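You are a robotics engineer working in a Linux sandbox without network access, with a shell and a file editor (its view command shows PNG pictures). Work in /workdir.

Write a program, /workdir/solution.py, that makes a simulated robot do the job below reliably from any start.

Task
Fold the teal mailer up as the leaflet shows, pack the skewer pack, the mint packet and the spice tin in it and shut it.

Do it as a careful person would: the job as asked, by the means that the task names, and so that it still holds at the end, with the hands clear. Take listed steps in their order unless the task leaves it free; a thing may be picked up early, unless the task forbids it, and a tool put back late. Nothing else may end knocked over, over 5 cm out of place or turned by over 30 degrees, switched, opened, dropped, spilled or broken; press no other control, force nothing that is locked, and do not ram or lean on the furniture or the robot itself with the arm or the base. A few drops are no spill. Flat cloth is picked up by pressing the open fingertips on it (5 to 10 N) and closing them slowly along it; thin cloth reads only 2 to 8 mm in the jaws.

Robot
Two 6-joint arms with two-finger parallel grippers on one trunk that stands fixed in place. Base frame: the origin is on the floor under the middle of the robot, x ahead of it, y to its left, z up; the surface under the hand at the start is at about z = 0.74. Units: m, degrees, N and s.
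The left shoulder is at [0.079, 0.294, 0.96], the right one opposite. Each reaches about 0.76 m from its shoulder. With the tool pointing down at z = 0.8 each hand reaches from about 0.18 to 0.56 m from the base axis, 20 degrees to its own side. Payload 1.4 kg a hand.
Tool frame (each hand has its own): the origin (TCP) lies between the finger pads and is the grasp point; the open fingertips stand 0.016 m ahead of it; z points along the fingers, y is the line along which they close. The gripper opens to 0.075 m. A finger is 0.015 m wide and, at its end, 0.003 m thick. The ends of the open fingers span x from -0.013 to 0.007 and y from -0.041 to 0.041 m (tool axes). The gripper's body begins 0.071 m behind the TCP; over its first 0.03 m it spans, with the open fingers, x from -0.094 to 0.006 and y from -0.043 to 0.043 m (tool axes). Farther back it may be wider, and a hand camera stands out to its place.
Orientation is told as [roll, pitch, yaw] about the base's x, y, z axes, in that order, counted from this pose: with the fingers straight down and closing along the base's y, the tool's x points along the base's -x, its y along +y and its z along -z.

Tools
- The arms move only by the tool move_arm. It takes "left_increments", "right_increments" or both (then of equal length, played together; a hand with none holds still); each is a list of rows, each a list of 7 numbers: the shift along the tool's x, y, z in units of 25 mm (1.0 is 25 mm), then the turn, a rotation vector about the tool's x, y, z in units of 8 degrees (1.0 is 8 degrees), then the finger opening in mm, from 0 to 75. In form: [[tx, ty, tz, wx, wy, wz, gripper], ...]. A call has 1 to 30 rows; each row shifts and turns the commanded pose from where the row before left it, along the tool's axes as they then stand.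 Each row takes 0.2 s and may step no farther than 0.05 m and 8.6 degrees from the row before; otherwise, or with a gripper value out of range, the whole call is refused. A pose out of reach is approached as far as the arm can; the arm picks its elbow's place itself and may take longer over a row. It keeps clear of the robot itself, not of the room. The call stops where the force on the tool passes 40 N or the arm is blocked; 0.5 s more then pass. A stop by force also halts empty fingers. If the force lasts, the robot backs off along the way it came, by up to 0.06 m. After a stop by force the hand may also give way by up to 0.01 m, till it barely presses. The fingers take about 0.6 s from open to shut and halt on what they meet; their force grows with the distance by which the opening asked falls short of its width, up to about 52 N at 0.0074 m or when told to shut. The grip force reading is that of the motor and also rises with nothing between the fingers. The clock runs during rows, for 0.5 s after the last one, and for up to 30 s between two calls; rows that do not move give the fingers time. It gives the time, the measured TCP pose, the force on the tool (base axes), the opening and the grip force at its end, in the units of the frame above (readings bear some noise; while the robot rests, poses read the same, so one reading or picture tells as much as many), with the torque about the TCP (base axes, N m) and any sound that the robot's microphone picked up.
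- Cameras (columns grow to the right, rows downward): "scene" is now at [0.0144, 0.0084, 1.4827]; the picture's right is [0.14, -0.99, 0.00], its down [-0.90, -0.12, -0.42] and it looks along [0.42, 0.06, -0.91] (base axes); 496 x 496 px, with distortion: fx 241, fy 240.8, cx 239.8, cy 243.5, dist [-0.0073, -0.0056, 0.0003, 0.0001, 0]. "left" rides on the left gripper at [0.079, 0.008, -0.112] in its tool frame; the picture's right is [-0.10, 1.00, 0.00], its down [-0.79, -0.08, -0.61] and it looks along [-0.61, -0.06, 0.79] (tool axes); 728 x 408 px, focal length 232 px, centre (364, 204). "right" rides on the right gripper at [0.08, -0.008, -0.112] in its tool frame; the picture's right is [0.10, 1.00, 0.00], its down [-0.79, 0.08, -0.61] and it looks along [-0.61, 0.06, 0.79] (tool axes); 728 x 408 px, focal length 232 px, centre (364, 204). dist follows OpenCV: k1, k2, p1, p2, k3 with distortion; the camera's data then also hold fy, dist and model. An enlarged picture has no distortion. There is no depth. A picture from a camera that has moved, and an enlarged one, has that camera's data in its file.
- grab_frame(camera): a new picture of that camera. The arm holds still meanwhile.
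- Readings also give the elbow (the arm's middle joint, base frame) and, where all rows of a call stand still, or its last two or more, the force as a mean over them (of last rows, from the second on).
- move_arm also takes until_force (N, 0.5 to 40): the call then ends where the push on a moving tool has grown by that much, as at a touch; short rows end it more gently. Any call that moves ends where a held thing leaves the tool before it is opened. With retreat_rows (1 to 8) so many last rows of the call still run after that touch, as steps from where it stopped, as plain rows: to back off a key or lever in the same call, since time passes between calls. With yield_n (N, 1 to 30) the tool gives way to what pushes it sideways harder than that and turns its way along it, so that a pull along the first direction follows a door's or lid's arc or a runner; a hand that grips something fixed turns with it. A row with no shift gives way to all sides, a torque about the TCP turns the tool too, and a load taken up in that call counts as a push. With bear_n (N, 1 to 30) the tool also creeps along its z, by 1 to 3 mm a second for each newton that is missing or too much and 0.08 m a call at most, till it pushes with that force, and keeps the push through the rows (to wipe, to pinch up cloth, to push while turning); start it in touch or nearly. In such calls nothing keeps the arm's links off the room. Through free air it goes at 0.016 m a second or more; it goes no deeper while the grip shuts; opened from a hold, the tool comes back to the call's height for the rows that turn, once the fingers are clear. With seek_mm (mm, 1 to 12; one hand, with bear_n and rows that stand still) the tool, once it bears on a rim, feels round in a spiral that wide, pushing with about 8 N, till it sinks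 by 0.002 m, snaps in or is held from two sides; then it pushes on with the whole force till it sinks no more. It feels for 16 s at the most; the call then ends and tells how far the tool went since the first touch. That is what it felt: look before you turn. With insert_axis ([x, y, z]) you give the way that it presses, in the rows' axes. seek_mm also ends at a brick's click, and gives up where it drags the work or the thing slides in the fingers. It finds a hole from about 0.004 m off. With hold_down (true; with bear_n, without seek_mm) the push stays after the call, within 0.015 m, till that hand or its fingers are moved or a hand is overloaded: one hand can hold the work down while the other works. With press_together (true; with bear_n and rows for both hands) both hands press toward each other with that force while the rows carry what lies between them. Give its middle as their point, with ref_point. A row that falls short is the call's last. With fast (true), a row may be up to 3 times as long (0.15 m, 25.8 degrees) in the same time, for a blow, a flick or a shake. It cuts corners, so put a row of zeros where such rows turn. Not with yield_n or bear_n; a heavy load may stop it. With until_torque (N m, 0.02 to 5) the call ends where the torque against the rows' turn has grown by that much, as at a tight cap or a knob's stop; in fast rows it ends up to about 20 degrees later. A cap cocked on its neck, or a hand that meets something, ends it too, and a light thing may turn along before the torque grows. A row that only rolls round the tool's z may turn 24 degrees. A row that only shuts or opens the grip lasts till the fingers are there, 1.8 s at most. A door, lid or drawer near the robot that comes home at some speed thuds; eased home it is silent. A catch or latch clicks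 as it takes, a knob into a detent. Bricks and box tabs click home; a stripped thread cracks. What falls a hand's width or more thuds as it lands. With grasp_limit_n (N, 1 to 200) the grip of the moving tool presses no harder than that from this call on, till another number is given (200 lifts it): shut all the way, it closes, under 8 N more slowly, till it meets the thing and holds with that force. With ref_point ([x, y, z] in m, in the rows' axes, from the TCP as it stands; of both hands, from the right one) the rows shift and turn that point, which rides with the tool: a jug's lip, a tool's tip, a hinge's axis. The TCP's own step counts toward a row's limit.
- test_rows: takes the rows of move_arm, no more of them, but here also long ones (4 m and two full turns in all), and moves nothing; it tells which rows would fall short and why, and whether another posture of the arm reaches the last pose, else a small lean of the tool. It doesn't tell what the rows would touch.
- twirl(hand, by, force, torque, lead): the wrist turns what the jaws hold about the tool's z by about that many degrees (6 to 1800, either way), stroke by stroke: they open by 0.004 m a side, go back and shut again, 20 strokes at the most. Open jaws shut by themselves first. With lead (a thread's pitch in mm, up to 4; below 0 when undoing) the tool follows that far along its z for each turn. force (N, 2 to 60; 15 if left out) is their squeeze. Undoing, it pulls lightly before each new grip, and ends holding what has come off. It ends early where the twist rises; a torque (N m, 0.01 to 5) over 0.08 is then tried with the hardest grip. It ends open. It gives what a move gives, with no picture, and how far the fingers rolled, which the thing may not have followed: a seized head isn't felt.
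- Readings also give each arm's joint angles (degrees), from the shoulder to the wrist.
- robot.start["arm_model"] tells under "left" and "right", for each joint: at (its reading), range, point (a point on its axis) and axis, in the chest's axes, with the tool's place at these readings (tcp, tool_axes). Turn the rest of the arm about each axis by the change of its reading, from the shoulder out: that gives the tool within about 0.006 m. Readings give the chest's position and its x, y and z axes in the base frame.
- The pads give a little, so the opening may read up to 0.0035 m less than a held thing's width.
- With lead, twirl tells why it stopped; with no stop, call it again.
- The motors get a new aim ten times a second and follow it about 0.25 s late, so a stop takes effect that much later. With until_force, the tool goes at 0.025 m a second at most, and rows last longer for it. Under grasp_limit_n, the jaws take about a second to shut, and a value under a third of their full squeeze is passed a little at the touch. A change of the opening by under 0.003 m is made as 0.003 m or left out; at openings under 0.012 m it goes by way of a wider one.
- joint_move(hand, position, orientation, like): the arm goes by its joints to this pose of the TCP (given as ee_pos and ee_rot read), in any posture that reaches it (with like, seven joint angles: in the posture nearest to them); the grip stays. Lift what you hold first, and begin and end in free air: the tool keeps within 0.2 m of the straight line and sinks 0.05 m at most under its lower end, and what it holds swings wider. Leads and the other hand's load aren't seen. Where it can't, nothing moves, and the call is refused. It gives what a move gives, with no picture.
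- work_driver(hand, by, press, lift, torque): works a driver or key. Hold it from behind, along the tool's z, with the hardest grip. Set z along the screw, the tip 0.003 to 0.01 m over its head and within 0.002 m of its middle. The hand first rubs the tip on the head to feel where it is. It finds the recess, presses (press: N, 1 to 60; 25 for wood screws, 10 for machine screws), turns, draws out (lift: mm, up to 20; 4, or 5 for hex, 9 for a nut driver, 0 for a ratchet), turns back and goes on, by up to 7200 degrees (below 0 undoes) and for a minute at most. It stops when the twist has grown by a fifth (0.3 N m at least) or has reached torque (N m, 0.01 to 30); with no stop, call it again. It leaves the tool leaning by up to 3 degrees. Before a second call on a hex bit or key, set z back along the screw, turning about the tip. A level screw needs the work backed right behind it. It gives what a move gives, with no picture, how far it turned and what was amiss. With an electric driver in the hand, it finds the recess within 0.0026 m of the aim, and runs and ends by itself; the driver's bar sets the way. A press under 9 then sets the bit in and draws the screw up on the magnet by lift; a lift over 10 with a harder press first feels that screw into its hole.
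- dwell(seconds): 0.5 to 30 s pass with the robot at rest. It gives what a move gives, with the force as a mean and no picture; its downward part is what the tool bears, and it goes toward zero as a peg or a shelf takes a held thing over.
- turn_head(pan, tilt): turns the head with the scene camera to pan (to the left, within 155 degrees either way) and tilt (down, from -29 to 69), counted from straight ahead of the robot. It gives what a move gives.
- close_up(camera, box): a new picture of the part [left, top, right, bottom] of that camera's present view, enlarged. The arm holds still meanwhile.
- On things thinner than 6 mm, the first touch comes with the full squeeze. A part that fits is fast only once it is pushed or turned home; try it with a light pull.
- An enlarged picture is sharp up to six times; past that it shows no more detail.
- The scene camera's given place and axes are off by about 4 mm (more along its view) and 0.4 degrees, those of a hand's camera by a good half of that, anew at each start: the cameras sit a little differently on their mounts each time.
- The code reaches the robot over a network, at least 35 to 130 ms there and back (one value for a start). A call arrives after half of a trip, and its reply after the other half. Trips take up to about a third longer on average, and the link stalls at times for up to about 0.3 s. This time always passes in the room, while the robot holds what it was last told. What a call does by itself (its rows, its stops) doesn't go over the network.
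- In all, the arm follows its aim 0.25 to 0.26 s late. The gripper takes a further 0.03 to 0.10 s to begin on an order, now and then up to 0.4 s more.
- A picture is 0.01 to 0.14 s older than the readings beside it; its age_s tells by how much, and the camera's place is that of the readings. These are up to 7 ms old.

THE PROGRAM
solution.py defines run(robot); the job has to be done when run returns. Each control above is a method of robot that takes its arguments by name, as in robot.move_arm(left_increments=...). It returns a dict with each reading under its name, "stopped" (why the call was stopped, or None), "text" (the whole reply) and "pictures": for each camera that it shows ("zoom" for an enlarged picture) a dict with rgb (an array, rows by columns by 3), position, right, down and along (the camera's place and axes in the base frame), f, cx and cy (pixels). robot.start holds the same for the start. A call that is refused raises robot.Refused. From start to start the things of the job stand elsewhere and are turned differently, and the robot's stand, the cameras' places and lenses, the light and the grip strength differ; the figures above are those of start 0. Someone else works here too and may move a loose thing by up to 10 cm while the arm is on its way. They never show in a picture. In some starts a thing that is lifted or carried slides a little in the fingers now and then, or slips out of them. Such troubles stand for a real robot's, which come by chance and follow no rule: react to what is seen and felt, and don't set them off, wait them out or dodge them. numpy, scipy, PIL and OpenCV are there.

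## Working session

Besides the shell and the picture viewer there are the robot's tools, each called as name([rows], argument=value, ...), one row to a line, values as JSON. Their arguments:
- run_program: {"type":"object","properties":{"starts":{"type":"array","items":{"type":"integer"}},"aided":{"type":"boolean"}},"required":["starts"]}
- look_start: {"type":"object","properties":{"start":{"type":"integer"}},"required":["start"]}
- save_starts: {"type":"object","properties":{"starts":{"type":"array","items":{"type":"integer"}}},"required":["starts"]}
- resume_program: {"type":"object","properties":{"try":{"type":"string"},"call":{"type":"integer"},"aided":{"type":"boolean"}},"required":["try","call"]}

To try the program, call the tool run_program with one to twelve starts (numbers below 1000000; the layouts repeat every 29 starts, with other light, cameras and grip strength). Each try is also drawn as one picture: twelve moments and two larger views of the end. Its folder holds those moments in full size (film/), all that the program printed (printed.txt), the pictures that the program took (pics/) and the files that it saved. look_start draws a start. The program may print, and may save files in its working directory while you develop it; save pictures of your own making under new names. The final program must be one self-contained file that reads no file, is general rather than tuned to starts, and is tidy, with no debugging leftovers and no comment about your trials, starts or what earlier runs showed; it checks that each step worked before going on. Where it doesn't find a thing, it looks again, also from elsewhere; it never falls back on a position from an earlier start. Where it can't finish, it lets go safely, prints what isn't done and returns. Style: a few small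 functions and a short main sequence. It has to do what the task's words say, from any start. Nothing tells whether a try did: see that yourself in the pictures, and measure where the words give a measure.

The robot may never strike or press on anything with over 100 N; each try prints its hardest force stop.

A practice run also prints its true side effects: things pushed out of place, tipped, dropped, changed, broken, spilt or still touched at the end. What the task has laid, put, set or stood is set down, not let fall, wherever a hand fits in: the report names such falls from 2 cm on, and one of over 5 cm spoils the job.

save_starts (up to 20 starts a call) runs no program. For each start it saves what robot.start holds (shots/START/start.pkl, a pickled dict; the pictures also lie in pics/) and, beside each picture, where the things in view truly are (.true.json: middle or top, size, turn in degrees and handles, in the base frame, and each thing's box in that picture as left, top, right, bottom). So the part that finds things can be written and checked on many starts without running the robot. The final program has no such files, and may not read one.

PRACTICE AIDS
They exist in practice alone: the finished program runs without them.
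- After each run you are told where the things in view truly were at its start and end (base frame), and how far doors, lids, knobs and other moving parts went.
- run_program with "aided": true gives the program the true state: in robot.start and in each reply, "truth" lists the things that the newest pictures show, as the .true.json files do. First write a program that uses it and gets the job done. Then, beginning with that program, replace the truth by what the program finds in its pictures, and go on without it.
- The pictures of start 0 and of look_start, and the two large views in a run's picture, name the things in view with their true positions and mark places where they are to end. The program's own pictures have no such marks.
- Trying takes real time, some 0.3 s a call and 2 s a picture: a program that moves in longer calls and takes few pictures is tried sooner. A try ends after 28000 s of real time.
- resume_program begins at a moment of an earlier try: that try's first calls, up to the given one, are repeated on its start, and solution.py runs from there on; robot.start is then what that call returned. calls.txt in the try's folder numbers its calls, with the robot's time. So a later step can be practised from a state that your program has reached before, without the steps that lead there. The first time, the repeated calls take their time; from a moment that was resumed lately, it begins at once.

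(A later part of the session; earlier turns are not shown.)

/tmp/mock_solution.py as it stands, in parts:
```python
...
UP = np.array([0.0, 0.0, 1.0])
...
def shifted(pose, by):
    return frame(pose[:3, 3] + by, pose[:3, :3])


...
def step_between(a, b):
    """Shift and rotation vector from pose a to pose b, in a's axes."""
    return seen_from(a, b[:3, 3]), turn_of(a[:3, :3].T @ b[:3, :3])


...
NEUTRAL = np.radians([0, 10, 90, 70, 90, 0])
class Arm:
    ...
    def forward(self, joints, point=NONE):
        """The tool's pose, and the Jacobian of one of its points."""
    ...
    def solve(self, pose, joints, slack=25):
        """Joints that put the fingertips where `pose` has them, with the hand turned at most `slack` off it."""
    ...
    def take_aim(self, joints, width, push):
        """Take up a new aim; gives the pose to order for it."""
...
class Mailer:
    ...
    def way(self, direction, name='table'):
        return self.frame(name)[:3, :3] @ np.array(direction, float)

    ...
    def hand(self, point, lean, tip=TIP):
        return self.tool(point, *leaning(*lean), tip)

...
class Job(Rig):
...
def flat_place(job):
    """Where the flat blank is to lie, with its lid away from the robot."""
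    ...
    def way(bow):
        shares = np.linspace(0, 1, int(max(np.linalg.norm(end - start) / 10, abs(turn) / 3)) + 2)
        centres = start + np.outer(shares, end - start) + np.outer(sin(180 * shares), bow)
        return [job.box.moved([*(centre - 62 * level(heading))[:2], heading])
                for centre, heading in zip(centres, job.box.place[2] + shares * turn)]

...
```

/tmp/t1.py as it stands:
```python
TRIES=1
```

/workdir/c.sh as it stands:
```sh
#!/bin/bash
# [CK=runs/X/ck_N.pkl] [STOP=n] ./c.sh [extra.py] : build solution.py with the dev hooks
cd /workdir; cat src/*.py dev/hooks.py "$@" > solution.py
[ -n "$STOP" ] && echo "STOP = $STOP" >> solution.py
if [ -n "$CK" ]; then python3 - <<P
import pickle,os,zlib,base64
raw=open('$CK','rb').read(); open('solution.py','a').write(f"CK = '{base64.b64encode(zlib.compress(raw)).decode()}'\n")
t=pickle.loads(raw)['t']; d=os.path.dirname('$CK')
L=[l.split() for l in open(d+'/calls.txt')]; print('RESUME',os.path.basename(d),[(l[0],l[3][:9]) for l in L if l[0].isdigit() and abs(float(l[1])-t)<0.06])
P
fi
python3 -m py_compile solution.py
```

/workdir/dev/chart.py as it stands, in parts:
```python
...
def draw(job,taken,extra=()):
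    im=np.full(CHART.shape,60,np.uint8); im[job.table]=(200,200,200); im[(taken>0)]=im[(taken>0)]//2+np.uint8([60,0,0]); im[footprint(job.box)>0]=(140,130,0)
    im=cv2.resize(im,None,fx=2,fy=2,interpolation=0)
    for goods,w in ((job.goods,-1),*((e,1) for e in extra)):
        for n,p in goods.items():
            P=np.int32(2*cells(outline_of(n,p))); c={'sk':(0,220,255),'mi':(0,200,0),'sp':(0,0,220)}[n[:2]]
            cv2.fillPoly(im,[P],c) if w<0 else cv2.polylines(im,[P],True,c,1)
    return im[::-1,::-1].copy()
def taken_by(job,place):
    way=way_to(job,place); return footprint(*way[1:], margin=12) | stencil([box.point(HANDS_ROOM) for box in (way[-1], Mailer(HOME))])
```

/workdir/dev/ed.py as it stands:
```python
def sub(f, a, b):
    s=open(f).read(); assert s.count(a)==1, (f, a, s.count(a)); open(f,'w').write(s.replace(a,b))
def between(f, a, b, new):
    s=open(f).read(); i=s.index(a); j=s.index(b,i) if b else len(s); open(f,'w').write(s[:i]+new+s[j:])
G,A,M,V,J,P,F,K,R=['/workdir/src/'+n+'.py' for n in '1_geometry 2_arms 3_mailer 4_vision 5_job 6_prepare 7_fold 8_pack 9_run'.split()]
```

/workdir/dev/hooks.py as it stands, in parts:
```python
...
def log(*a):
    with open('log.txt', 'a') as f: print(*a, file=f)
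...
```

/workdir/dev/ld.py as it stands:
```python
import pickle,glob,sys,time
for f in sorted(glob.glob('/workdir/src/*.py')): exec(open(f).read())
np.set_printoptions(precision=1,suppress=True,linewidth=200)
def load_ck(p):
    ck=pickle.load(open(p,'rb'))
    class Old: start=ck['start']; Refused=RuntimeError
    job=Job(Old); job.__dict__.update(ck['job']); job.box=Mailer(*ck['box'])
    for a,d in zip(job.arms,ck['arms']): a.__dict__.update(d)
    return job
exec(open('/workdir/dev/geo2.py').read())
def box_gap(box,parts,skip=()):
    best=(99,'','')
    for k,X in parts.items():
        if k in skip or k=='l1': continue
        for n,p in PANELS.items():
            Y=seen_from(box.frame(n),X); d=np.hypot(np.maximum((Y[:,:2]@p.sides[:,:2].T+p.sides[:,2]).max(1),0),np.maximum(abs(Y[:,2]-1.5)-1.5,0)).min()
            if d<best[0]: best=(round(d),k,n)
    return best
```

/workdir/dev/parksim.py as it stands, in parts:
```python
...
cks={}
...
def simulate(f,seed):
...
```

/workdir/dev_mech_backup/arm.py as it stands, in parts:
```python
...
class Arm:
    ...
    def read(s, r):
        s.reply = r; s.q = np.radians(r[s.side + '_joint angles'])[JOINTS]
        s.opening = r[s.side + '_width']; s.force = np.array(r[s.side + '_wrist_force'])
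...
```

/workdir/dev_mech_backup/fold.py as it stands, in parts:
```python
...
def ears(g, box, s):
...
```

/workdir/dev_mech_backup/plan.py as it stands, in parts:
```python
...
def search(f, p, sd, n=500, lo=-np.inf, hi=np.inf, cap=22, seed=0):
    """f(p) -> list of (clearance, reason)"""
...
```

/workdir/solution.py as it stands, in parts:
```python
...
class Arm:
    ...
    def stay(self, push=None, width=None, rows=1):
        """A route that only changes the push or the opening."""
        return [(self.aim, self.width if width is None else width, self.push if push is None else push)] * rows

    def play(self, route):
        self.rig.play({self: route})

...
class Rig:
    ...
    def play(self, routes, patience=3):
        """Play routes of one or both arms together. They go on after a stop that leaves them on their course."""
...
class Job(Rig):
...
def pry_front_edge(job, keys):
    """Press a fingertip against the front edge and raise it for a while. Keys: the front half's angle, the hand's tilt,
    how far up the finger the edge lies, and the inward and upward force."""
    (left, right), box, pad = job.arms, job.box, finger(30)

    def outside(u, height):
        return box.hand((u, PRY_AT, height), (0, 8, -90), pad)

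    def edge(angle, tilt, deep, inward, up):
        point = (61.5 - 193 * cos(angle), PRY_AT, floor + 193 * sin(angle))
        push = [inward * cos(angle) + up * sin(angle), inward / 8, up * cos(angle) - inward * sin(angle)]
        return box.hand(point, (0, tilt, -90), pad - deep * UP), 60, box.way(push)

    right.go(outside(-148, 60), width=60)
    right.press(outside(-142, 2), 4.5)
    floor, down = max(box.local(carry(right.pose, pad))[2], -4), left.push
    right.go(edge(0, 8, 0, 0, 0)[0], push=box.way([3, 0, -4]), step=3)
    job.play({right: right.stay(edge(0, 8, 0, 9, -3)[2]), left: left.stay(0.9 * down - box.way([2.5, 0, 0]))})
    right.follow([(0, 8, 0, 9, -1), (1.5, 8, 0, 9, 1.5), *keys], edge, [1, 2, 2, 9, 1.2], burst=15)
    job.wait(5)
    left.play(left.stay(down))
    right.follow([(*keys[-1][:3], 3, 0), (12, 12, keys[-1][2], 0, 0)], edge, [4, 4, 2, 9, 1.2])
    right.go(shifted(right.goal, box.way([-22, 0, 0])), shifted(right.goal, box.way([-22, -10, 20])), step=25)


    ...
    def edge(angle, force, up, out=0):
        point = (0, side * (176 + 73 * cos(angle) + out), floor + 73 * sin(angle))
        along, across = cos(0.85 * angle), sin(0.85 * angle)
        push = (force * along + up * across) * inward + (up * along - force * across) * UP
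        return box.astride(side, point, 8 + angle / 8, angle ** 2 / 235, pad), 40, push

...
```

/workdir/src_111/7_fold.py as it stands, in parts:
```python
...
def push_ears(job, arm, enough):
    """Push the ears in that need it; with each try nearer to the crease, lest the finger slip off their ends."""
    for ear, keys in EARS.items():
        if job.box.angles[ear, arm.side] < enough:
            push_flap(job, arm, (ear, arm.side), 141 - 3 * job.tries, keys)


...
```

```bash
cd /workdir && for s in 161 167 162; do echo == $s; awk '/STEP 6/,/STEP 7/' runs/111_start$s/log.txt | grep -E "LOOK|push_flap" | grep -v 'reach:275' | cut -c1-140 | head -13; done; echo == retry 161; awk '/TROUBLE an ear/,/STEP 7/' runs/111_start161/log.txt | grep -E "LOOK|push_flap" | grep -v 'reach:275' | cut -c1-140 | head -13
```

```text
== 161
652 LOOK look_again:1171<fold_ears:1348 [433.5  -0.1   0.2] d-5,1,0 front=80 back=82 lBE=-10 lW=10 rBE=-11 | 
  654 push_flap:1318<push_ears:1339 L p112,181,30 e2,2,-1 w0 F-9,0,2 |
  656 reach:267<push_flap:1319 L p104,134,14 e1,-1,5 w0 F2,1,3 |
  660 follow:323<push_flap:1320 L p68,140,21 e-3,-1,0 w0 F9,1,-5 | lBE=12
  662 follow:323<push_flap:1320 L p46,135,41 e3,4,3 w0 F8,2,-5 | back=88 lBE=33
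  664 follow:323<push_flap:1320 L p47,114,50 e16,12,6 w0 F9,3,-5 | back=93 lBE=53
  666 follow:323<push_flap:1320 L p63,100,43 e23,27,3 w0 F-5,10,7 q14,39,125,-28,75,100 sent17,41,125,-29,72,101 | lBE=60
  667 follow:323<push_flap:1320 L p80,96,39 e25,34,3 w0 F-6,12,8 q16,41,124,-31,80,106 sent19,43,123,-32,77,106 | back=77 lBE=71 lW=7
  668 insist:284<push_flap:1321 L p80,89,39 e25,27,2 w0 F-3,17,9 q17,42,124,-33,81,107 sent22,44,123,-31,73,106 | back=79 y=-6 yaw=-2
  669 insist:284<push_flap:1321 L p78,80,40 e23,18,4 w0 F-2,17,8 q18,42,124,-33,82,107 sent23,44,123,-30,71,105 | back=86 y=-12
  670 insist:284<push_flap:1321 L p76,78,39 e21,16,3 w0 F0,17,8 q18,42,124,-33,82,107 sent24,44,124,-28,71,104 | y=-14 yaw=-4
  679 follow:323<push_flap:1323 L p40,136,40 e0,-1,-1 w0 F-7,-2,3 | back=86 lBE=41
  680 push_flap:1324<push_ears:1339 L p47,197,67 e8,0,6 w0 F0,-2,-5 |
== 167
604 LOOK look_again:1171<fold_ears:1348 [432.2   1.2   0. ] d-11,-8,0 front=80 back=81 lBE=-9 lW=12 rBE=-9 | 
  605 push_flap:1318<push_ears:1339 L p109,182,21 e-1,2,-10 w0 F-9,-1,1 |
  607 reach:267<push_flap:1319 L p97,135,3 e-6,0,-6 w0 F1,2,3 |
  612 follow:323<push_flap:1320 L p68,143,18 e-2,2,-3 w0 F8,1,-6 | lBE=13
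  613 follow:323<push_flap:1320 L p46,133,42 e3,2,4 w0 F8,2,-5 | back=86 lBE=39
  615 follow:323<push_flap:1320 L p48,115,51 e17,13,7 w0 F8,5,-4 | back=93 lBE=51
  617 follow:323<push_flap:1320 L p64,100,45 e23,27,4 w0 F-3,9,5 q11,40,124,-27,71,96 sent14,42,124,-28,68,98 | lBE=60 lW=9
  618 follow:323<push_flap:1320 L p80,97,40 e24,35,4 w0 F-6,13,9 q13,42,123,-31,77,103 sent17,44,122,-31,73,103 | back=78 lBE=71
  619 insist:284<push_flap:1321 L p83,89,41 e27,28,5 w0 F-3,16,8 q14,43,122,-31,78,104 sent19,45,122,-29,69,103 | lBE=73 x=445 y=5 yaw=-2
  620 insist:284<push_flap:1321 L p81,84,40 e25,22,4 w0 F-2,20,9 q15,43,122,-31,78,104 sent21,45,123,-27,68,102 | back=82 y=1
  621 insist:284<push_flap:1321 L p78,77,40 e22,15,4 w0 F1,19,6 q16,43,122,-31,78,103 sent22,45,123,-25,68,101 | back=87 y=-4
  630 follow:323<push_flap:1323 L p37,138,39 e-2,1,-2 w0 F-7,-1,3 | back=85 lBE=41
  631 push_flap:1324<push_ears:1339 L p43,201,65 e4,4,4 w0 F-1,-1,-4 |
== 162
486 LOOK look_again:1171<fold_ears:1348 [432.4   1.7   0.8] d-5,-1,0 front=82 back=80 lBE=-8 lW=13 rBE=-9 | 
  488 push_flap:1318<push_ears:1339 L p112,179,29 e1,0,-3 w0 F-8,-2,0 |
  490 reach:267<push_flap:1319 L p104,133,11 e2,-2,2 w0 F1,1,4 |
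  493 follow:323<push_flap:1320 L p66,142,15 e-4,1,-6 w0 F9,1,-6 | lBE=15
  495 follow:323<push_flap:1320 L p43,135,36 e0,4,-2 w0 F8,3,-5 | lBE=42
  497 follow:323<push_flap:1320 L p30,103,44 e-1,2,0 w0 F6,2,-6 | back=84 lBE=89
  499 follow:323<push_flap:1320 L p40,76,40 e-1,2,-1 w0 F-4,3,5 | back=71 lBE=128
  500 follow:323<push_flap:1320 L p52,66,32 e-4,4,-4 w0 F-5,4,6 | back=68 lBE=150
  501 insist:284<push_flap:1321 L p58,62,38 e2,0,2 w0 F-5,3,5 | back=65 lBE=154
  502 insist:284<push_flap:1321 L p58,61,38 e2,-1,2 w0 F-4,3,5 |
  503 insist:284<push_flap:1321 L p58,61,38 e2,-1,2 w0 F-6,3,5 |
  512 follow:323<push_flap:1323 L p41,137,41 e2,0,0 w0 F-6,-1,4 | lBE=92
  514 push_flap:1324<push_ears:1339 L p44,199,61 e5,3,0 w0 F0,-1,-5 |
== retry 161
746 LOOK look_again:1171<fold_ears:1348 [434.8 -12.5  -3.3] d-5,2,1 front=68 back=85 lFE=89 lBE=42 lW=7 rBE=-11 | 
  748 push_flap:1318<push_ears:1339 L p111,178,30 e1,2,-1 w0 F-11,-1,1 |
  749 reach:267<push_flap:1319 L p102,130,9 e0,-2,0 w0 F2,1,3 |
  752 follow:323<push_flap:1320 L p64,134,19 e-7,-4,-3 w0 F10,0,-5 |
  754 follow:323<push_flap:1320 L p41,130,37 e-5,0,0 w0 F8,1,-5 | lBE=46
  756 follow:323<push_flap:1320 L p31,105,42 e-2,3,-1 w0 F7,2,-5 | lBE=88
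  758 follow:323<push_flap:1320 L p44,77,42 e2,2,2 w0 F1,2,3 | back=69 lBE=128
  759 follow:323<push_flap:1320 L p55,68,35 e-2,3,-1 w0 F-5,3,5 | back=65 lBE=149
  760 insist:284<push_flap:1321 L p57,65,37 e1,0,1 w0 F-6,4,5 | lBE=152
  761 insist:284<push_flap:1321 L p58,65,36 e1,0,0 w0 F-5,4,5 |
  761 insist:284<push_flap:1321 L p58,65,36 e1,0,0 w0 F-4,3,5 |
  771 follow:323<push_flap:1323 L p43,134,43 e1,-2,2 w0 F-7,-1,4 | lBE=91
  772 push_flap:1324<push_ears:1339 L p42,196,61 e0,0,1 w0 F0,-1,-5 |
```

```bash
cd /workdir && cat > dev/ears.py <<'E'
"""python3 dev/ears.py 'runs/111*' : per ear push: wall at start / wall max / ear and true radius at the 45 key / worst error / ear top"""
import sys,glob,re,math
for r in sorted(sum((glob.glob(a) for a in sys.argv[1:]),[])):
    try: L=open(r+'/log.txt',errors='ignore').read().split('\n')
    except FileNotFoundError: continue
    S={}; out=[]; cur=None
    for l in L:
        if '|' in l: S.update({k:int(v) for k,v in re.findall(r'(\w+)=(-?\d+)',l.split('|')[-1])})
        if 'STEP 8' in l: break
        m=re.search(r'([LR]) p(\S+) e(\S+)',l)
        if not m or 'push_flap' not in l: continue
        p=[int(a) for a in m[2].split(',')]; e=[int(a) for a in m[3].split(',')]
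        if re.search(r'reach:267',l): w='back' if p[0]>0 else 'front'; cur=dict(n=m[1].lower()+w[0].upper()+'E',w=w,w0=S.get(w),wm=0,err=0,top=0,k=0); out.append(cur)
        if cur and ('follow' in l or 'insist' in l):
            cur['k']+=1; cur['wm']=max(cur['wm'],S.get(cur['w'],0)); cur['top']=max(cur['top'],S.get(cur['n'],0))
            if cur['k']<=3: cur['err']=max(cur['err'],round(math.hypot(*e)))
            if cur['k']==2: cur['a']=S.get(cur['n'],0)
    print(r[5:].ljust(13),*[f"{c['n']} {c['w0']}>{c['wm']} a{c.get('a')} e{c['err']} {c['top']} |" for c in out])
E
python3 dev/ears.py 'runs/098*' 'runs/100*' 'runs/111*' | cut -c1-200; cat /tmp/ps.txt | sed 's/np.int64//g'
```

```text
098_start16   lBE 80>0 aNone e0 0 | lBE 80>0 aNone e0 0 | lBE 80>88 a40 e5 155 | lFE 80>0 aNone e0 0 | lFE 80>0 aNone e0 0 | lFE 80>0 aNone e0 0 | lFE 80>80 a52 e2 154 | rBE 64>0 aNone e0 0 | rBE 64>7
098_start18   lBE 81>0 aNone e0 0 | lBE 81>0 aNone e0 0 | lBE 81>86 a40 e7 155 | lFE 83>88 a49 e7 162 | rBE 64>0 aNone e0 0 | rBE 64>0 aNone e0 0 | rBE 64>0 aNone e0 0 | rBE 64>0 aNone e0 0 | rBE 64>0
098_start19   lBE 79>0 aNone e0 0 | lBE 79>79 a46 e10 154 | lFE 82>0 aNone e0 0 | lFE 82>0 aNone e0 0 | lFE 82>0 aNone e0 0 | lFE 82>86 a46 e4 156 | rBE 63>0 aNone e0 0 | rBE 63>74 a48 e5 155 | rFE 71
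098_start20   lBE 80>0 aNone e0 0 | lBE 80>0 aNone e0 0 | lBE 80>86 a44 e3 156 | lFE 82>0 aNone e0 0 | lFE 82>0 aNone e0 0 | lFE 82>85 a49 e3 154 | rBE 66>0 aNone e0 0 | rBE 66>87 a40 e8 155 | rFE 70>
098_start26   lBE 80>0 aNone e0 0 | lBE 80>0 aNone e0 0 | lBE 80>0 aNone e0 0 | lBE 80>0 aNone e0 0 | lBE 80>0 aNone e0 0 | lBE 80>80 a44 e7 156 | lFE 84>0 aNone e0 0 | lFE 84>0 aNone e0 0 | lFE 84>87
098_start5    lBE 79>0 aNone e0 0 | lBE 79>84 a43 e5 154 | lFE 81>0 aNone e0 0 | lFE 81>0 aNone e0 0 | lFE 81>81 a48 e5 155 | rBE 65>0 aNone e0 0 | rBE 65>0 aNone e0 0 | rBE 65>80 a48 e7 155 | rFE 69>
098_start8    lBE 80>0 aNone e0 0 | lBE 80>0 aNone e0 0 | lBE 80>0 aNone e0 0 | lBE 80>82 a44 e6 156 | lFE 82>88 a49 e5 158 | rBE 64>73 a48 e10 154 | rFE 71>78 a50 e4 154 |
098_start9    lBE 77>0 aNone e0 0 | lBE 77>0 aNone e0 0 | lBE 77>87 a40 e7 156 | lFE 84>0 aNone e0 0 | lFE 84>0 aNone e0 0 | lFE 84>0 aNone e0 0 | lFE 84>0 aNone e0 0 | lFE 84>88 a50 e4 158 | rBE 60>0
100_start20   lBE 79>0 aNone e0 0 | lBE 79>90 a41 e5 154 | lFE 82>0 aNone e0 0 | lFE 82>82 a52 e4 154 | rBE 63>0 aNone e0 0 | rBE 63>0 aNone e0 0 | rBE 63>74 a49 e10 155 | rFE 70>0 aNone e0 0 | rFE 70
100_start32   lBE 82>0 aNone e0 0 | lBE 82>82 a46 e10 156 | lFE 83>0 aNone e0 0 | lFE 83>0 aNone e0 0 | lFE 83>83 a49 e5 158 | rBE 63>0 aNone e0 0 | rBE 63>73 a48 e10 156 | rFE 72>0 aNone e0 0 | rFE 7
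100_start33   lBE 78>78 a46 e7 155 | lFE 82>0 aNone e0 0 | lFE 82>0 aNone e0 0 | lFE 82>82 a48 e5 155 | rBE 66>0 aNone e0 0 | rBE 66>0 aNone e0 0 | rBE 66>72 a48 e13 156 | rFE 72>0 aNone e0 0 | rFE 72
100_start36   lBE 78>0 aNone e0 0 | lBE 78>78 a50 e11 154 | lFE 80>0 aNone e0 0 | lFE 80>0 aNone e0 0 | lFE 80>80 a49 e4 158 | rBE 66>0 aNone e0 0 | rBE 66>0 aNone e0 0 | rBE 66>0 aNone e0 0 | rBE 66>
100_start42   lBE 81>0 aNone e0 0 | lBE 81>81 a48 e9 153 | lFE 83>0 aNone e0 0 | lFE 83>0 aNone e0 0 | lFE 83>83 a48 e4 157 | rBE 66>0 aNone e0 0 | rBE 66>0 aNone e0 0 | rBE 66>0 aNone e0 0 | rBE 66>7
100_start43   lBE 80>0 aNone e0 0 | lBE 80>0 aNone e0 0 | lBE 80>80 a47 e7 155 | lFE 83>0 aNone e0 0 | lFE 83>85 a47 e5 154 | rBE 66>0 aNone e0 0 | rBE 66>0 aNone e0 0 | rBE 66>0 aNone e0 0 | rBE 66>7
100_start44   lBE 81>0 aNone e0 0 | lBE 81>86 a42 e6 154 | lFE 83>0 aNone e0 0 | lFE 83>0 aNone e0 0 | lFE 83>0 aNone e0 0 | lFE 83>89 a46 e5 157 | rBE 66>77 a46 e10 155 | rFE 69>0 aNone e0 0 | rFE 69
100_start55   lBE 84>0 aNone e0 0 | lBE 84>84 a44 e12 158 | lFE 82>0 aNone e0 0 | lFE 82>82 a51 e4 154 | rBE 65>0 aNone e0 0 | rBE 65>0 aNone e0 0 | rBE 65>85 a45 e5 155 | rFE 72>0 aNone e0 0 | rFE 72
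111_start161  lBE 82>93 a33 e21 71 | lFE 80>84 a34 e3 146 | lBE 86>86 a46 e9 152 | rBE 65>92 a38 e4 155 | rFE 64>78 a50 e4 156 |
111_start162  lBE 80>84 a42 e7 154 | lFE 83>83 a46 e6 157 | rBE 65>86 a42 e9 154 | rFE 69>81 a48 e5 156 |
111_start163  lBE 82>92 a36 e5 154 | lFE 84>87 a46 e8 160 | rBE 69>87 a44 e7 155 | rFE 71>90 a41 e6 159 |
111_start164  lBE 81>84 a41 e9 154 | lFE 84>86 a47 e6 153 | rBE 64>91 a34 e8 155 | rFE 72>92 a41 e4 156 |
111_start166  lBE 84>89 a36 e8 152 | lFE 83>89 a39 e12 152 | rBE 65>77 a46 e13 153 | rFE 68>83 a44 e8 154 |
111_start167  lBE 82>93 a39 e23 73 | lFE 81>83 a30 e6 150 | lBE 85>85 a46 e5 154 | rBE 64>82 a48 e10 154 | rFE 66>80 a47 e5 158 |
111_start168  lBE 79>90 a37 e6 154 | lFE 81>81 a46 e7 157 | rBE 64>91 a35 e6 157 | rFE 69>78 a55 e3 156 |
111_start169  lBE 82>90 a33 e7 155 | lFE 81>87 a48 e6 152 | rBE 66>92 a34 e6 153 | rFE 71>90 a43 e3 154 |
111_start170  lBE 79>92 a36 e7 154 | lFE 84>93 a38 e5 157 | rBE 66>76 a49 e13 155 | rFE 70>90 a41 e7 159 |
111_start172  lBE 78>85 a41 e6 153 | lFE 81>81 a48 e4 153 | rBE 63>82 a45 e8 152 | rFE 69>82 a49 e2 153 |
111_start173  lBE 84>90 a34 e5 154 | lFE 84>91 a43 e5 154 | rBE 66>92 a37 e5 154 | rFE 71>91 a40 e7 155 |
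4 4 {'slides': 3, 'card': (12)}
19 4 {'slides': 3, 'card': (16), 'far': 1}
0 5 {'slides': 3, 'card': (54)}
14 5 {'slides': 7, 'far': 1}
```

```bash
cd /workdir && cat > /tmp/e.py <<'E'
exec(open('dev/ed.py').read())
sub(F,"141 - 3 * job.tries","145 - 4 * job.tries")
E
python3 /tmp/e.py
grep -l "blocked" runs/09[4-9]*/log.txt runs/1*/log.txt | while read f; do echo $f; grep "was blocked" $f | grep STOP | cut -c1-175 | head -3; done
cat > /tmp/a.py <<'E'
exec(open('/workdir/dev/ld.py').read())
for f in sorted(glob.glob('runs/111*/ck_3.pkl'))+glob.glob('runs/097_start5/ck_3.pkl'):
    job=load_ck(f); a=job.left; box=job.box; pose=box.hand((108,0,5),(-80,44,-40)); q=a.solve(pose,NEUTRAL); q0=a.solve(shifted(pose,4*UP),q); out=[]
    for push in (-16*UP,-14.4*UP-box.way([2.5,0,0]),-12.8*UP-box.way([2.5,0,0]),-14.4*UP):
        a.aim=q0; a.extra=np.zeros(6); a.drift=np.zeros(6); o=a.take_aim(q,0,push); s,v=step_between(a.forward(q)[0],o); out.append(f'{np.linalg.norm(s):.0f}mm/{np.degrees(np.linalg.norm(v)):.0f}d/{np.degrees(np.abs(a.sent-q)).max():.1f}')
    print(f[5:-9],box.place,*out,np.degrees(a.sent-q))
E
python3 /tmp/a.py
```

```text
runs/094_start20/log.txt
  460 _trial:1836<_exp:1853 L p104,0,6 e3,0,1 w0 F4,-1,2 R p-119,-67,2 e-2,3,0 w30 F0,0,1 |   STOP stopped in row 3 (left hand): the arm was blocked (hand on something outside
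runs/097_start5/log.txt
  237 pry_front_edge:1149<raise_front_edge:1161 L p108,-1,8 e1,-2,3 w0 F6,-1,1 R p-95,-62,8 e7,8,4 w61 F-1,0,1 |   STOP stopped in row 2 (left hand): the arm was blocked (hand
  324 pry_front_edge:1149<raise_front_edge:1161 L p110,-3,9 e2,-3,4 w0 F3,-1,0 R p-98,-67,5 e4,3,1 w61 F-1,0,1 |   STOP stopped in row 2 (left hand): the arm was blocked (hand
  414 pry_front_edge:1149<raise_front_edge:1161 L p112,-2,9 e4,-2,4 w0 F5,-1,2 R p-98,-69,5 e4,1,1 w61 F-1,-1,1 |   STOP stopped in row 2 (left hand): the arm was blocked (han
runs/099_start40/log.txt
  150 slide:947<park:980 L p106,348,21 e69,35,9 w0 F0,-1,1 q-18,42,112,-12,94,-73 sent-19,35,136,-10,91,-71 | spx=517 spy=508  STOP stopped in row 30 (left hand): the arm was 
runs/100_start43/log.txt
  188 slide:950<park:983 L p-244,70,17 e-44,62,6 w0 F0,0,1 q-14,45,109,-15,94,-78 sent-8,39,131,-14,94,-70 | mix=558 miy=486  STOP stopped in row 30 (left hand): the arm was b
runs/111_start161/log.txt
  298 pry_front_edge:1202<raise_front_edge:1214 L p113,-3,7 e5,-3,2 w0 F1,-1,0 R p-94,-66,4 e7,4,1 w60 F-1,0,-1 |   STOP stopped in row 2 (left hand): the arm was blocked (han
  371 pry_front_edge:1202<raise_front_edge:1213 L p107,-1,6 e-1,-2,1 w0 F2,0,2 R p-100,-66,4 e2,4,1 w60 F0,0,1 |   STOP stopped in row 2 (left hand): the arm was blocked (hand
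111_start161 [442.6  -3.6   3.7] 120mm/17d/7.4 121mm/18d/7.1 111mm/17d/6.5 110mm/15d/6.8 [ 0.   6.8  3.5  4.3  6.4 -1.6]
111_start162 [423.7   0.6   2.5] 113mm/17d/7.9 115mm/18d/7.7 105mm/17d/7.1 103mm/15d/7.1 [-0.   6.3  3.2  5.   7.1 -1.7]
111_start163 [421.5   3.4  -2.7] 115mm/17d/7.6 117mm/18d/7.4 107mm/17d/6.8 105mm/15d/6.8 [ 0.   6.4  3.6  4.6  6.8 -1.5]
111_start164 [419.2   1.3  -0.2] 118mm/17d/8.0 119mm/18d/6.6 109mm/17d/6.1 108mm/15d/7.2 [ 0.   6.3  4.2  3.9  7.2 -1.6]
111_start166 [427.2  -0.2  -0.8] 112mm/16d/7.8 114mm/17d/6.8 105mm/16d/6.2 103mm/14d/7.0 [ 0.   6.5  3.6  3.   7.  -1.7]
111_start167 [443.   -1.7   1.3] 120mm/16d/7.7 121mm/18d/7.0 110mm/16d/6.4 110mm/15d/7.0 [ 0.   6.7  4.2  2.8  7.  -1.6]
111_start168 [396.4 105.2   5.3] 90mm/14d/8.3 94mm/15d/6.4 86mm/14d/5.6 82mm/12d/7.5 [ 0.   5.4  3.2  2.2  7.5 -1.7]
111_start169 [423.2  -7.2   1.8] 113mm/16d/7.8 115mm/17d/6.8 105mm/16d/6.2 103mm/15d/7.0 [ 0.   6.5  3.3  3.9  7.  -1.7]
111_start170 [393.    1.3  -1.7] 102mm/15d/8.0 105mm/16d/6.3 96mm/15d/5.8 93mm/13d/7.2 [ 0.   6.   3.2  2.9  7.2 -1.7]
111_start172 [400.6 116.8   8. ] 96mm/15d/7.8 102mm/17d/6.1 94mm/15d/5.7 88mm/14d/7.0 [ 0.   5.4  3.8  3.2  7.  -1.6]
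111_start173 [424.1   8.5   0.3] 117mm/17d/7.4 119mm/18d/7.1 109mm/17d/6.5 107mm/15d/6.6 [ 0.   6.6  3.6  4.3  6.6 -1.5]
097_start5 [426.6  -6.5   1.4] 115mm/16d/7.6 116mm/17d/7.1 106mm/16d/6.5 105mm/14d/6.9 [ 0.   6.7  3.4  3.2  6.9 -1.7]
```

```bash
cd /workdir && cat > /tmp/e.py <<'E'
exec(open('dev/ed.py').read())
sub(F,"""    job.play({right: right.stay(edge(0, 8, 0, 9, -3)[2]), left: left.stay(0.9 * down - box.way([2.5, 0, 0]))})
""","""    left.play(left.stay(0.9 * down - box.way([2.5, 0, 0])))
    right.play(right.stay(edge(0, 8, 0, 9, -3)[2]))
""")
E
python3 /tmp/e.py; CK=runs/111_start161/ck_3.pkl STOP=4 ./c.sh /tmp/t1.py; sed -i 's/left.stay(0.9 \* down/left.stay(1.0 * down/' solution.py; grep -c "1.0 \* down" solution.py; cat /tmp/ps.txt | sed 's/np.int64//g' | tail -n +5
```

```text
RESUME 111_start161 [('155', 'move_arm')]
1
```

resume_program(try="111_start161", call=155, aided=true)

```text
start 161: the program ran to its end; ended at 361 s after 65 calls; force stops 0; side effects: none; picture: runs/112_start161/film.png
truly, at the start (base frame, m): teal mailer middle [0.472, -0.024, 0.741], turned 42.0 degrees; skewer pack middle [0.516, -0.322, 0.748], turned -108.0 degrees; teal mailer inside top [0.469, -0.021, 0.743], turned 42.0 degrees; mint packet middle [0.367, 0.411, 0.748], turned 164.0 degrees; spice tin middle [0.514, 0.338, 0.748], turned -128.0 degrees; teal mailer tuck flap middle [0.28, 0.186, 0.741], turned to -0.0 degrees (shut 90.0, open 0.0); teal mailer lid middle [0.342, 0.119, 0.741], turned to -0.0 degrees (shut 90.0, open 0.0); teal mailer left lid wing middle [0.254, 0.039, 0.741], turned to 0.0 degrees (shut 90.0, open 0.0); teal mailer right lid wing middle [0.429, 0.199, 0.741], turned to 0.0 degrees (shut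 90.0, open 0.0); teal mailer back wall middle [0.406, 0.048, 0.741], turned to -0.0 degrees (shut 90.0, open 0.0); teal mailer left back ear middle [0.313, -0.039, 0.741], turned to 0.0 degrees (shut 90.0, open 0.0); teal mailer right back ear middle [0.501, 0.133, 0.741], turned to 0.0 degrees (shut 90.0, open 0.0); teal mailer left inner wall middle [0.312, -0.169, 0.741], turned to 0.0 degrees (shut 90.0, open 0.0); teal mailer left wall top middle [0.34, -0.144, 0.741], turned to 0.0 degrees (shut 90.0, open 0.0); teal mailer left front ear middle [0.442, -0.18, 0.741], turned to -0.0 degrees (shut 90.0, open 0.0); teal mailer left outer wall middle [0.369, -0.117, 0.741], turned to 0.0 degrees (shut 90.0, open 0.0)
truly, at the end (base frame, m): teal mailer middle [0.457, -0.018, 0.75], turned -86.0 degrees; skewer pack middle [0.467, -0.435, 0.748], turned -109.0 degrees; teal mailer inside top [0.462, -0.018, 0.751], turned -86.0 degrees; mint packet middle [0.367, 0.411, 0.748], turned 164.0 degrees; spice tin middle [0.498, 0.405, 0.748], turned -127.0 degrees; teal mailer right front ear middle [0.405, -0.15, 0.792], turned to -1.2 degrees (shut 90.0, open 0.0); teal mailer left inner wall middle [0.443, 0.198, 0.751], turned to -0.0 degrees (shut 90.0, open 0.0); teal mailer left wall top middle [0.445, 0.159, 0.751], turned to 0.6 degrees (shut 90.0, open 0.0); teal mailer front wall middle [0.397, -0.022, 0.794], turned to 82.3 degrees (shut 90.0, open 0.0); teal mailer left outer wall middle [0.448, 0.121, 0.75], turned to 0.4 degrees (shut 90.0, open 0.0); teal mailer left back ear middle [0.544, 0.116, 0.743], turned to 1.3 degrees (shut 90.0, open 0.0); teal mailer right outer wall middle [0.467, -0.157, 0.75], turned to 0.1 degrees (shut 90.0, open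 0.0); teal mailer left front ear middle [0.387, 0.105, 0.792], turned to -1.2 degrees (shut 90.0, open 0.0); teal mailer right wall top middle [0.47, -0.196, 0.75], turned to -0.2 degrees (shut 90.0, open 0.0); teal mailer right inner wall middle [0.472, -0.234, 0.75], turned to -0.1 degrees (shut 90.0, open 0.0); teal mailer left lid wing middle [0.641, 0.113, 0.743], turned to 0.2 degrees (shut 90.0, open 0.0)
truly, parts that move: teal mailer tuck flap turns from 90 (shut) to 0 (open) degrees: -0 at the start, -0 to 0.2 on the way, 0.1 at the end; teal mailer lid turns from 90 (shut) to 0 (open) degrees: -0 at the start, -0 to 0.4 on the way, 0.3 at the end; teal mailer left lid wing turns from 90 (shut) to 0 (open) degrees: 0 at the start, 0 to 0.2 on the way, 0.2 at the end; teal mailer right lid wing turns from 90 (shut) to 0 (open) degrees: 0 at the start, 0 to 0.1 on the way, 0.1 at the end; teal mailer back wall turns from 90 (shut) to 0 (open) degrees: -0 at the start, -0.1 to 45.8 on the way, 8.9 at the end; teal mailer left back ear turns from 90 (shut) to 0 (open) degrees: 0 at the start, 0 to 1.5 on the way, 1.3 at the end; teal mailer right back ear turns from 90 (shut) to 0 (open) degrees: 0 at the start, 0 to 0.1 on the way, 0.1 at the end; teal mailer left inner wall turns from 90 (shut) to 0 (open) degrees: 0 at the start, 0 to 0 on the way, -0 at the end
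Not done: fold the back wall, centre the mailer, fold the left ears, fold the right ears, square the walls up, lock the left wall, lock the right wall, pack the skewer pack, pack the mint packet, pack the spice tin, fold the tuck flap, fold the left wing, fold the right wing, shut the lid
```

```bash
cd /workdir && grep -E "pry_front|STOP|TROUB|LOOK" runs/112_start161/log.txt | grep -v "reach:" | cut -c1-170 | head -30;  cat /tmp/ps.txt | sed 's/np.int64//g' | tail -n +5
```

```text
257 LOOK look_again:1172<fold_front_wall:1226 [442.7  -4.    3.7] d-5,1,1  | 
  261 pry_front_edge:1199<raise_front_edge:1215 R p-121,-70,62 e-3,0,-2 w60 F1,0,4 |
  267 press:290<pry_front_edge:1200 R p-117,-73,3 e-4,-3,-3 w60 F0,0,6 |
  268 pry_front_edge:1202<raise_front_edge:1215 R p-111,-73,2 e-9,-3,-1 w61 F-9,-5,7 |
  269 pry_front_edge:1203<raise_front_edge:1215 L p104,1,2 e-4,1,-3 w0 F2,2,19 |
  270 pry_front_edge:1204<raise_front_edge:1215 R p-98,-69,3 e3,1,0 w61 F-11,-5,4 |
  274 follow:323<pry_front_edge:1205 R p-89,-71,47 e8,-1,7 w61 F-17,-8,1 | front=6 back=12 x=451 y=-7 base=12
  277 follow:323<pry_front_edge:1205 R p-72,-73,87 e11,-3,9 w61 F-18,-8,1 | front=8 back=25 x=456 base=26
  278 follow:323<pry_front_edge:1205 R p-70,-73,90 e11,-3,10 w61 F-19,-9,2 |
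  285 pry_front_edge:1207<raise_front_edge:1215 L p107,2,2 e-1,2,-3 w0 F-8,4,19 |
  287 follow:323<pry_front_edge:1208 R p-104,-76,43 e-6,-6,-3 w60 F7,5,-3 | front=1 back=6 x=451 base=6
  288 pry_front_edge:1209<raise_front_edge:1215 R p-118,-78,67 e1,2,2 w60 F3,6,-1 |
  289 pry_front_edge:1199<raise_front_edge:1216 R p-115,-66,65 e3,4,0 w60 F-4,-2,0 |
  295 press:290<pry_front_edge:1200 R p-111,-69,3 e1,1,-3 w60 F0,1,6 | back=2 base=2
  297 pry_front_edge:1202<raise_front_edge:1216 R p-105,-68,3 e-4,2,0 w61 F-9,-4,6 |
  298 pry_front_edge:1203<raise_front_edge:1216 L p105,2,0 e-3,2,-5 w0 F6,1,19 |
  299 pry_front_edge:1204<raise_front_edge:1216 R p-94,-66,4 e8,4,1 w61 F-13,-7,4 |
  302 follow:323<pry_front_edge:1205 R p-86,-66,58 e13,4,8 w61 F0,3,-1 | back=16 x=453 base=16
  306 follow:323<pry_front_edge:1205 R p-54,-59,111 e29,11,16 w60 F1,1,-6 q47,20,117,17,110,-50 sent48,17,116,16,112,-51 | front=5 back=34 x=462 base=34
  310 follow:323<pry_front_edge:1205 R p-37,-59,140 e20,11,7 w60 F-8,-6,-2 | back=43 x=468 base=43
  311 follow:323<pry_front_edge:1205 R p-30,-60,146 e17,10,5 w60 F-8,-6,-2 | back=46 x=470 base=46
  317 pry_front_edge:1207<raise_front_edge:1216 L p107,1,2 e-1,1,-3 w0 F-7,4,18 |
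  320 follow:323<pry_front_edge:1208 R p-96,-70,38 e1,0,0 w60 F-5,-3,2 | front=1 back=18 x=454 base=18
  321 pry_front_edge:1209<raise_front_edge:1216 R p-113,-78,62 e5,2,4 w60 F3,3,-2 | back=16 base=16
321 LOOK raise_front_edge:1217<fold_front_wall:1227 [446.6  -5.3   4.4] d-6,2,0 base=16 back=15 | 
361 LOOK check_front_wall:1256 [451.9 -16.1   4.1] d-5,2,0 base=8 front=82 back=7 | 
4 8 {'slides': 2, 'card': (42)}
4 9 {'slides': 2, 'card': (26)}
8 9 {'slides': 6, 'left': (85)}
25 9 {'slides': 3, 'far': 30}
4 10 {'slides': 3, 'card': (51)}
14 10 {'slides': 11, 'room': (10)}
19 10 {'slides': 3, 'card': (19)}
29 layouts; slides a run 3.0
```

```bash
cd /workdir; sed -i 's/((14,0),(24,0),(19,1))/((8,9),(14,10),(4,10))/' /tmp/a.py 2>/dev/null; cat > /tmp/a.py <<'E'
import sys; sys.argv=sys.argv[:1]
exec(open('/workdir/dev/parksim.py').read())
ims=[]
for n,seed in ((8,9),(14,10),(4,10)):
    j0=load_ck(cks[n]); tk=taken_by(j0,flat_place(j0)); ev,job,trail=simulate(cks[n],seed); j0.goods=trail[0]; print(n,[(list(t)[0][:2],*list(t.values())[0].round().astype(int).tolist()) for t in trail[1:]]); ims.append(draw(j0,tk,trail[1:])[60:360])
cv2.imwrite('/tmp/m.png',np.vstack(ims))
E
python3 /tmp/a.py
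```

```text
8 [('sk', 445, -430, -117), ('mi', 625, 205, 210), ('sp', 475, 400, -143), ('mi', 565, 340, 180), ('mi', 580, 325, 185), ('mi', 490, 280, 214)]
14 [('sk', 430, -400, 101), ('sk', 550, -325, 125), ('sk', 490, -400, 109), ('sk', 565, -340, 130), ('sk', 475, -400, 118), ('mi', 430, 520, 72), ('mi', 415, 535, 72), ('sp', 520, 520, -45), ('mi', 400, 535, 70), ('sp', 475, 430, -39), ('sk', 475, -385, 117)]
4 [('sk', 445, -370, 206), ('sk', 445, -400, 203), ('sp', 430, 475, -153)]
```

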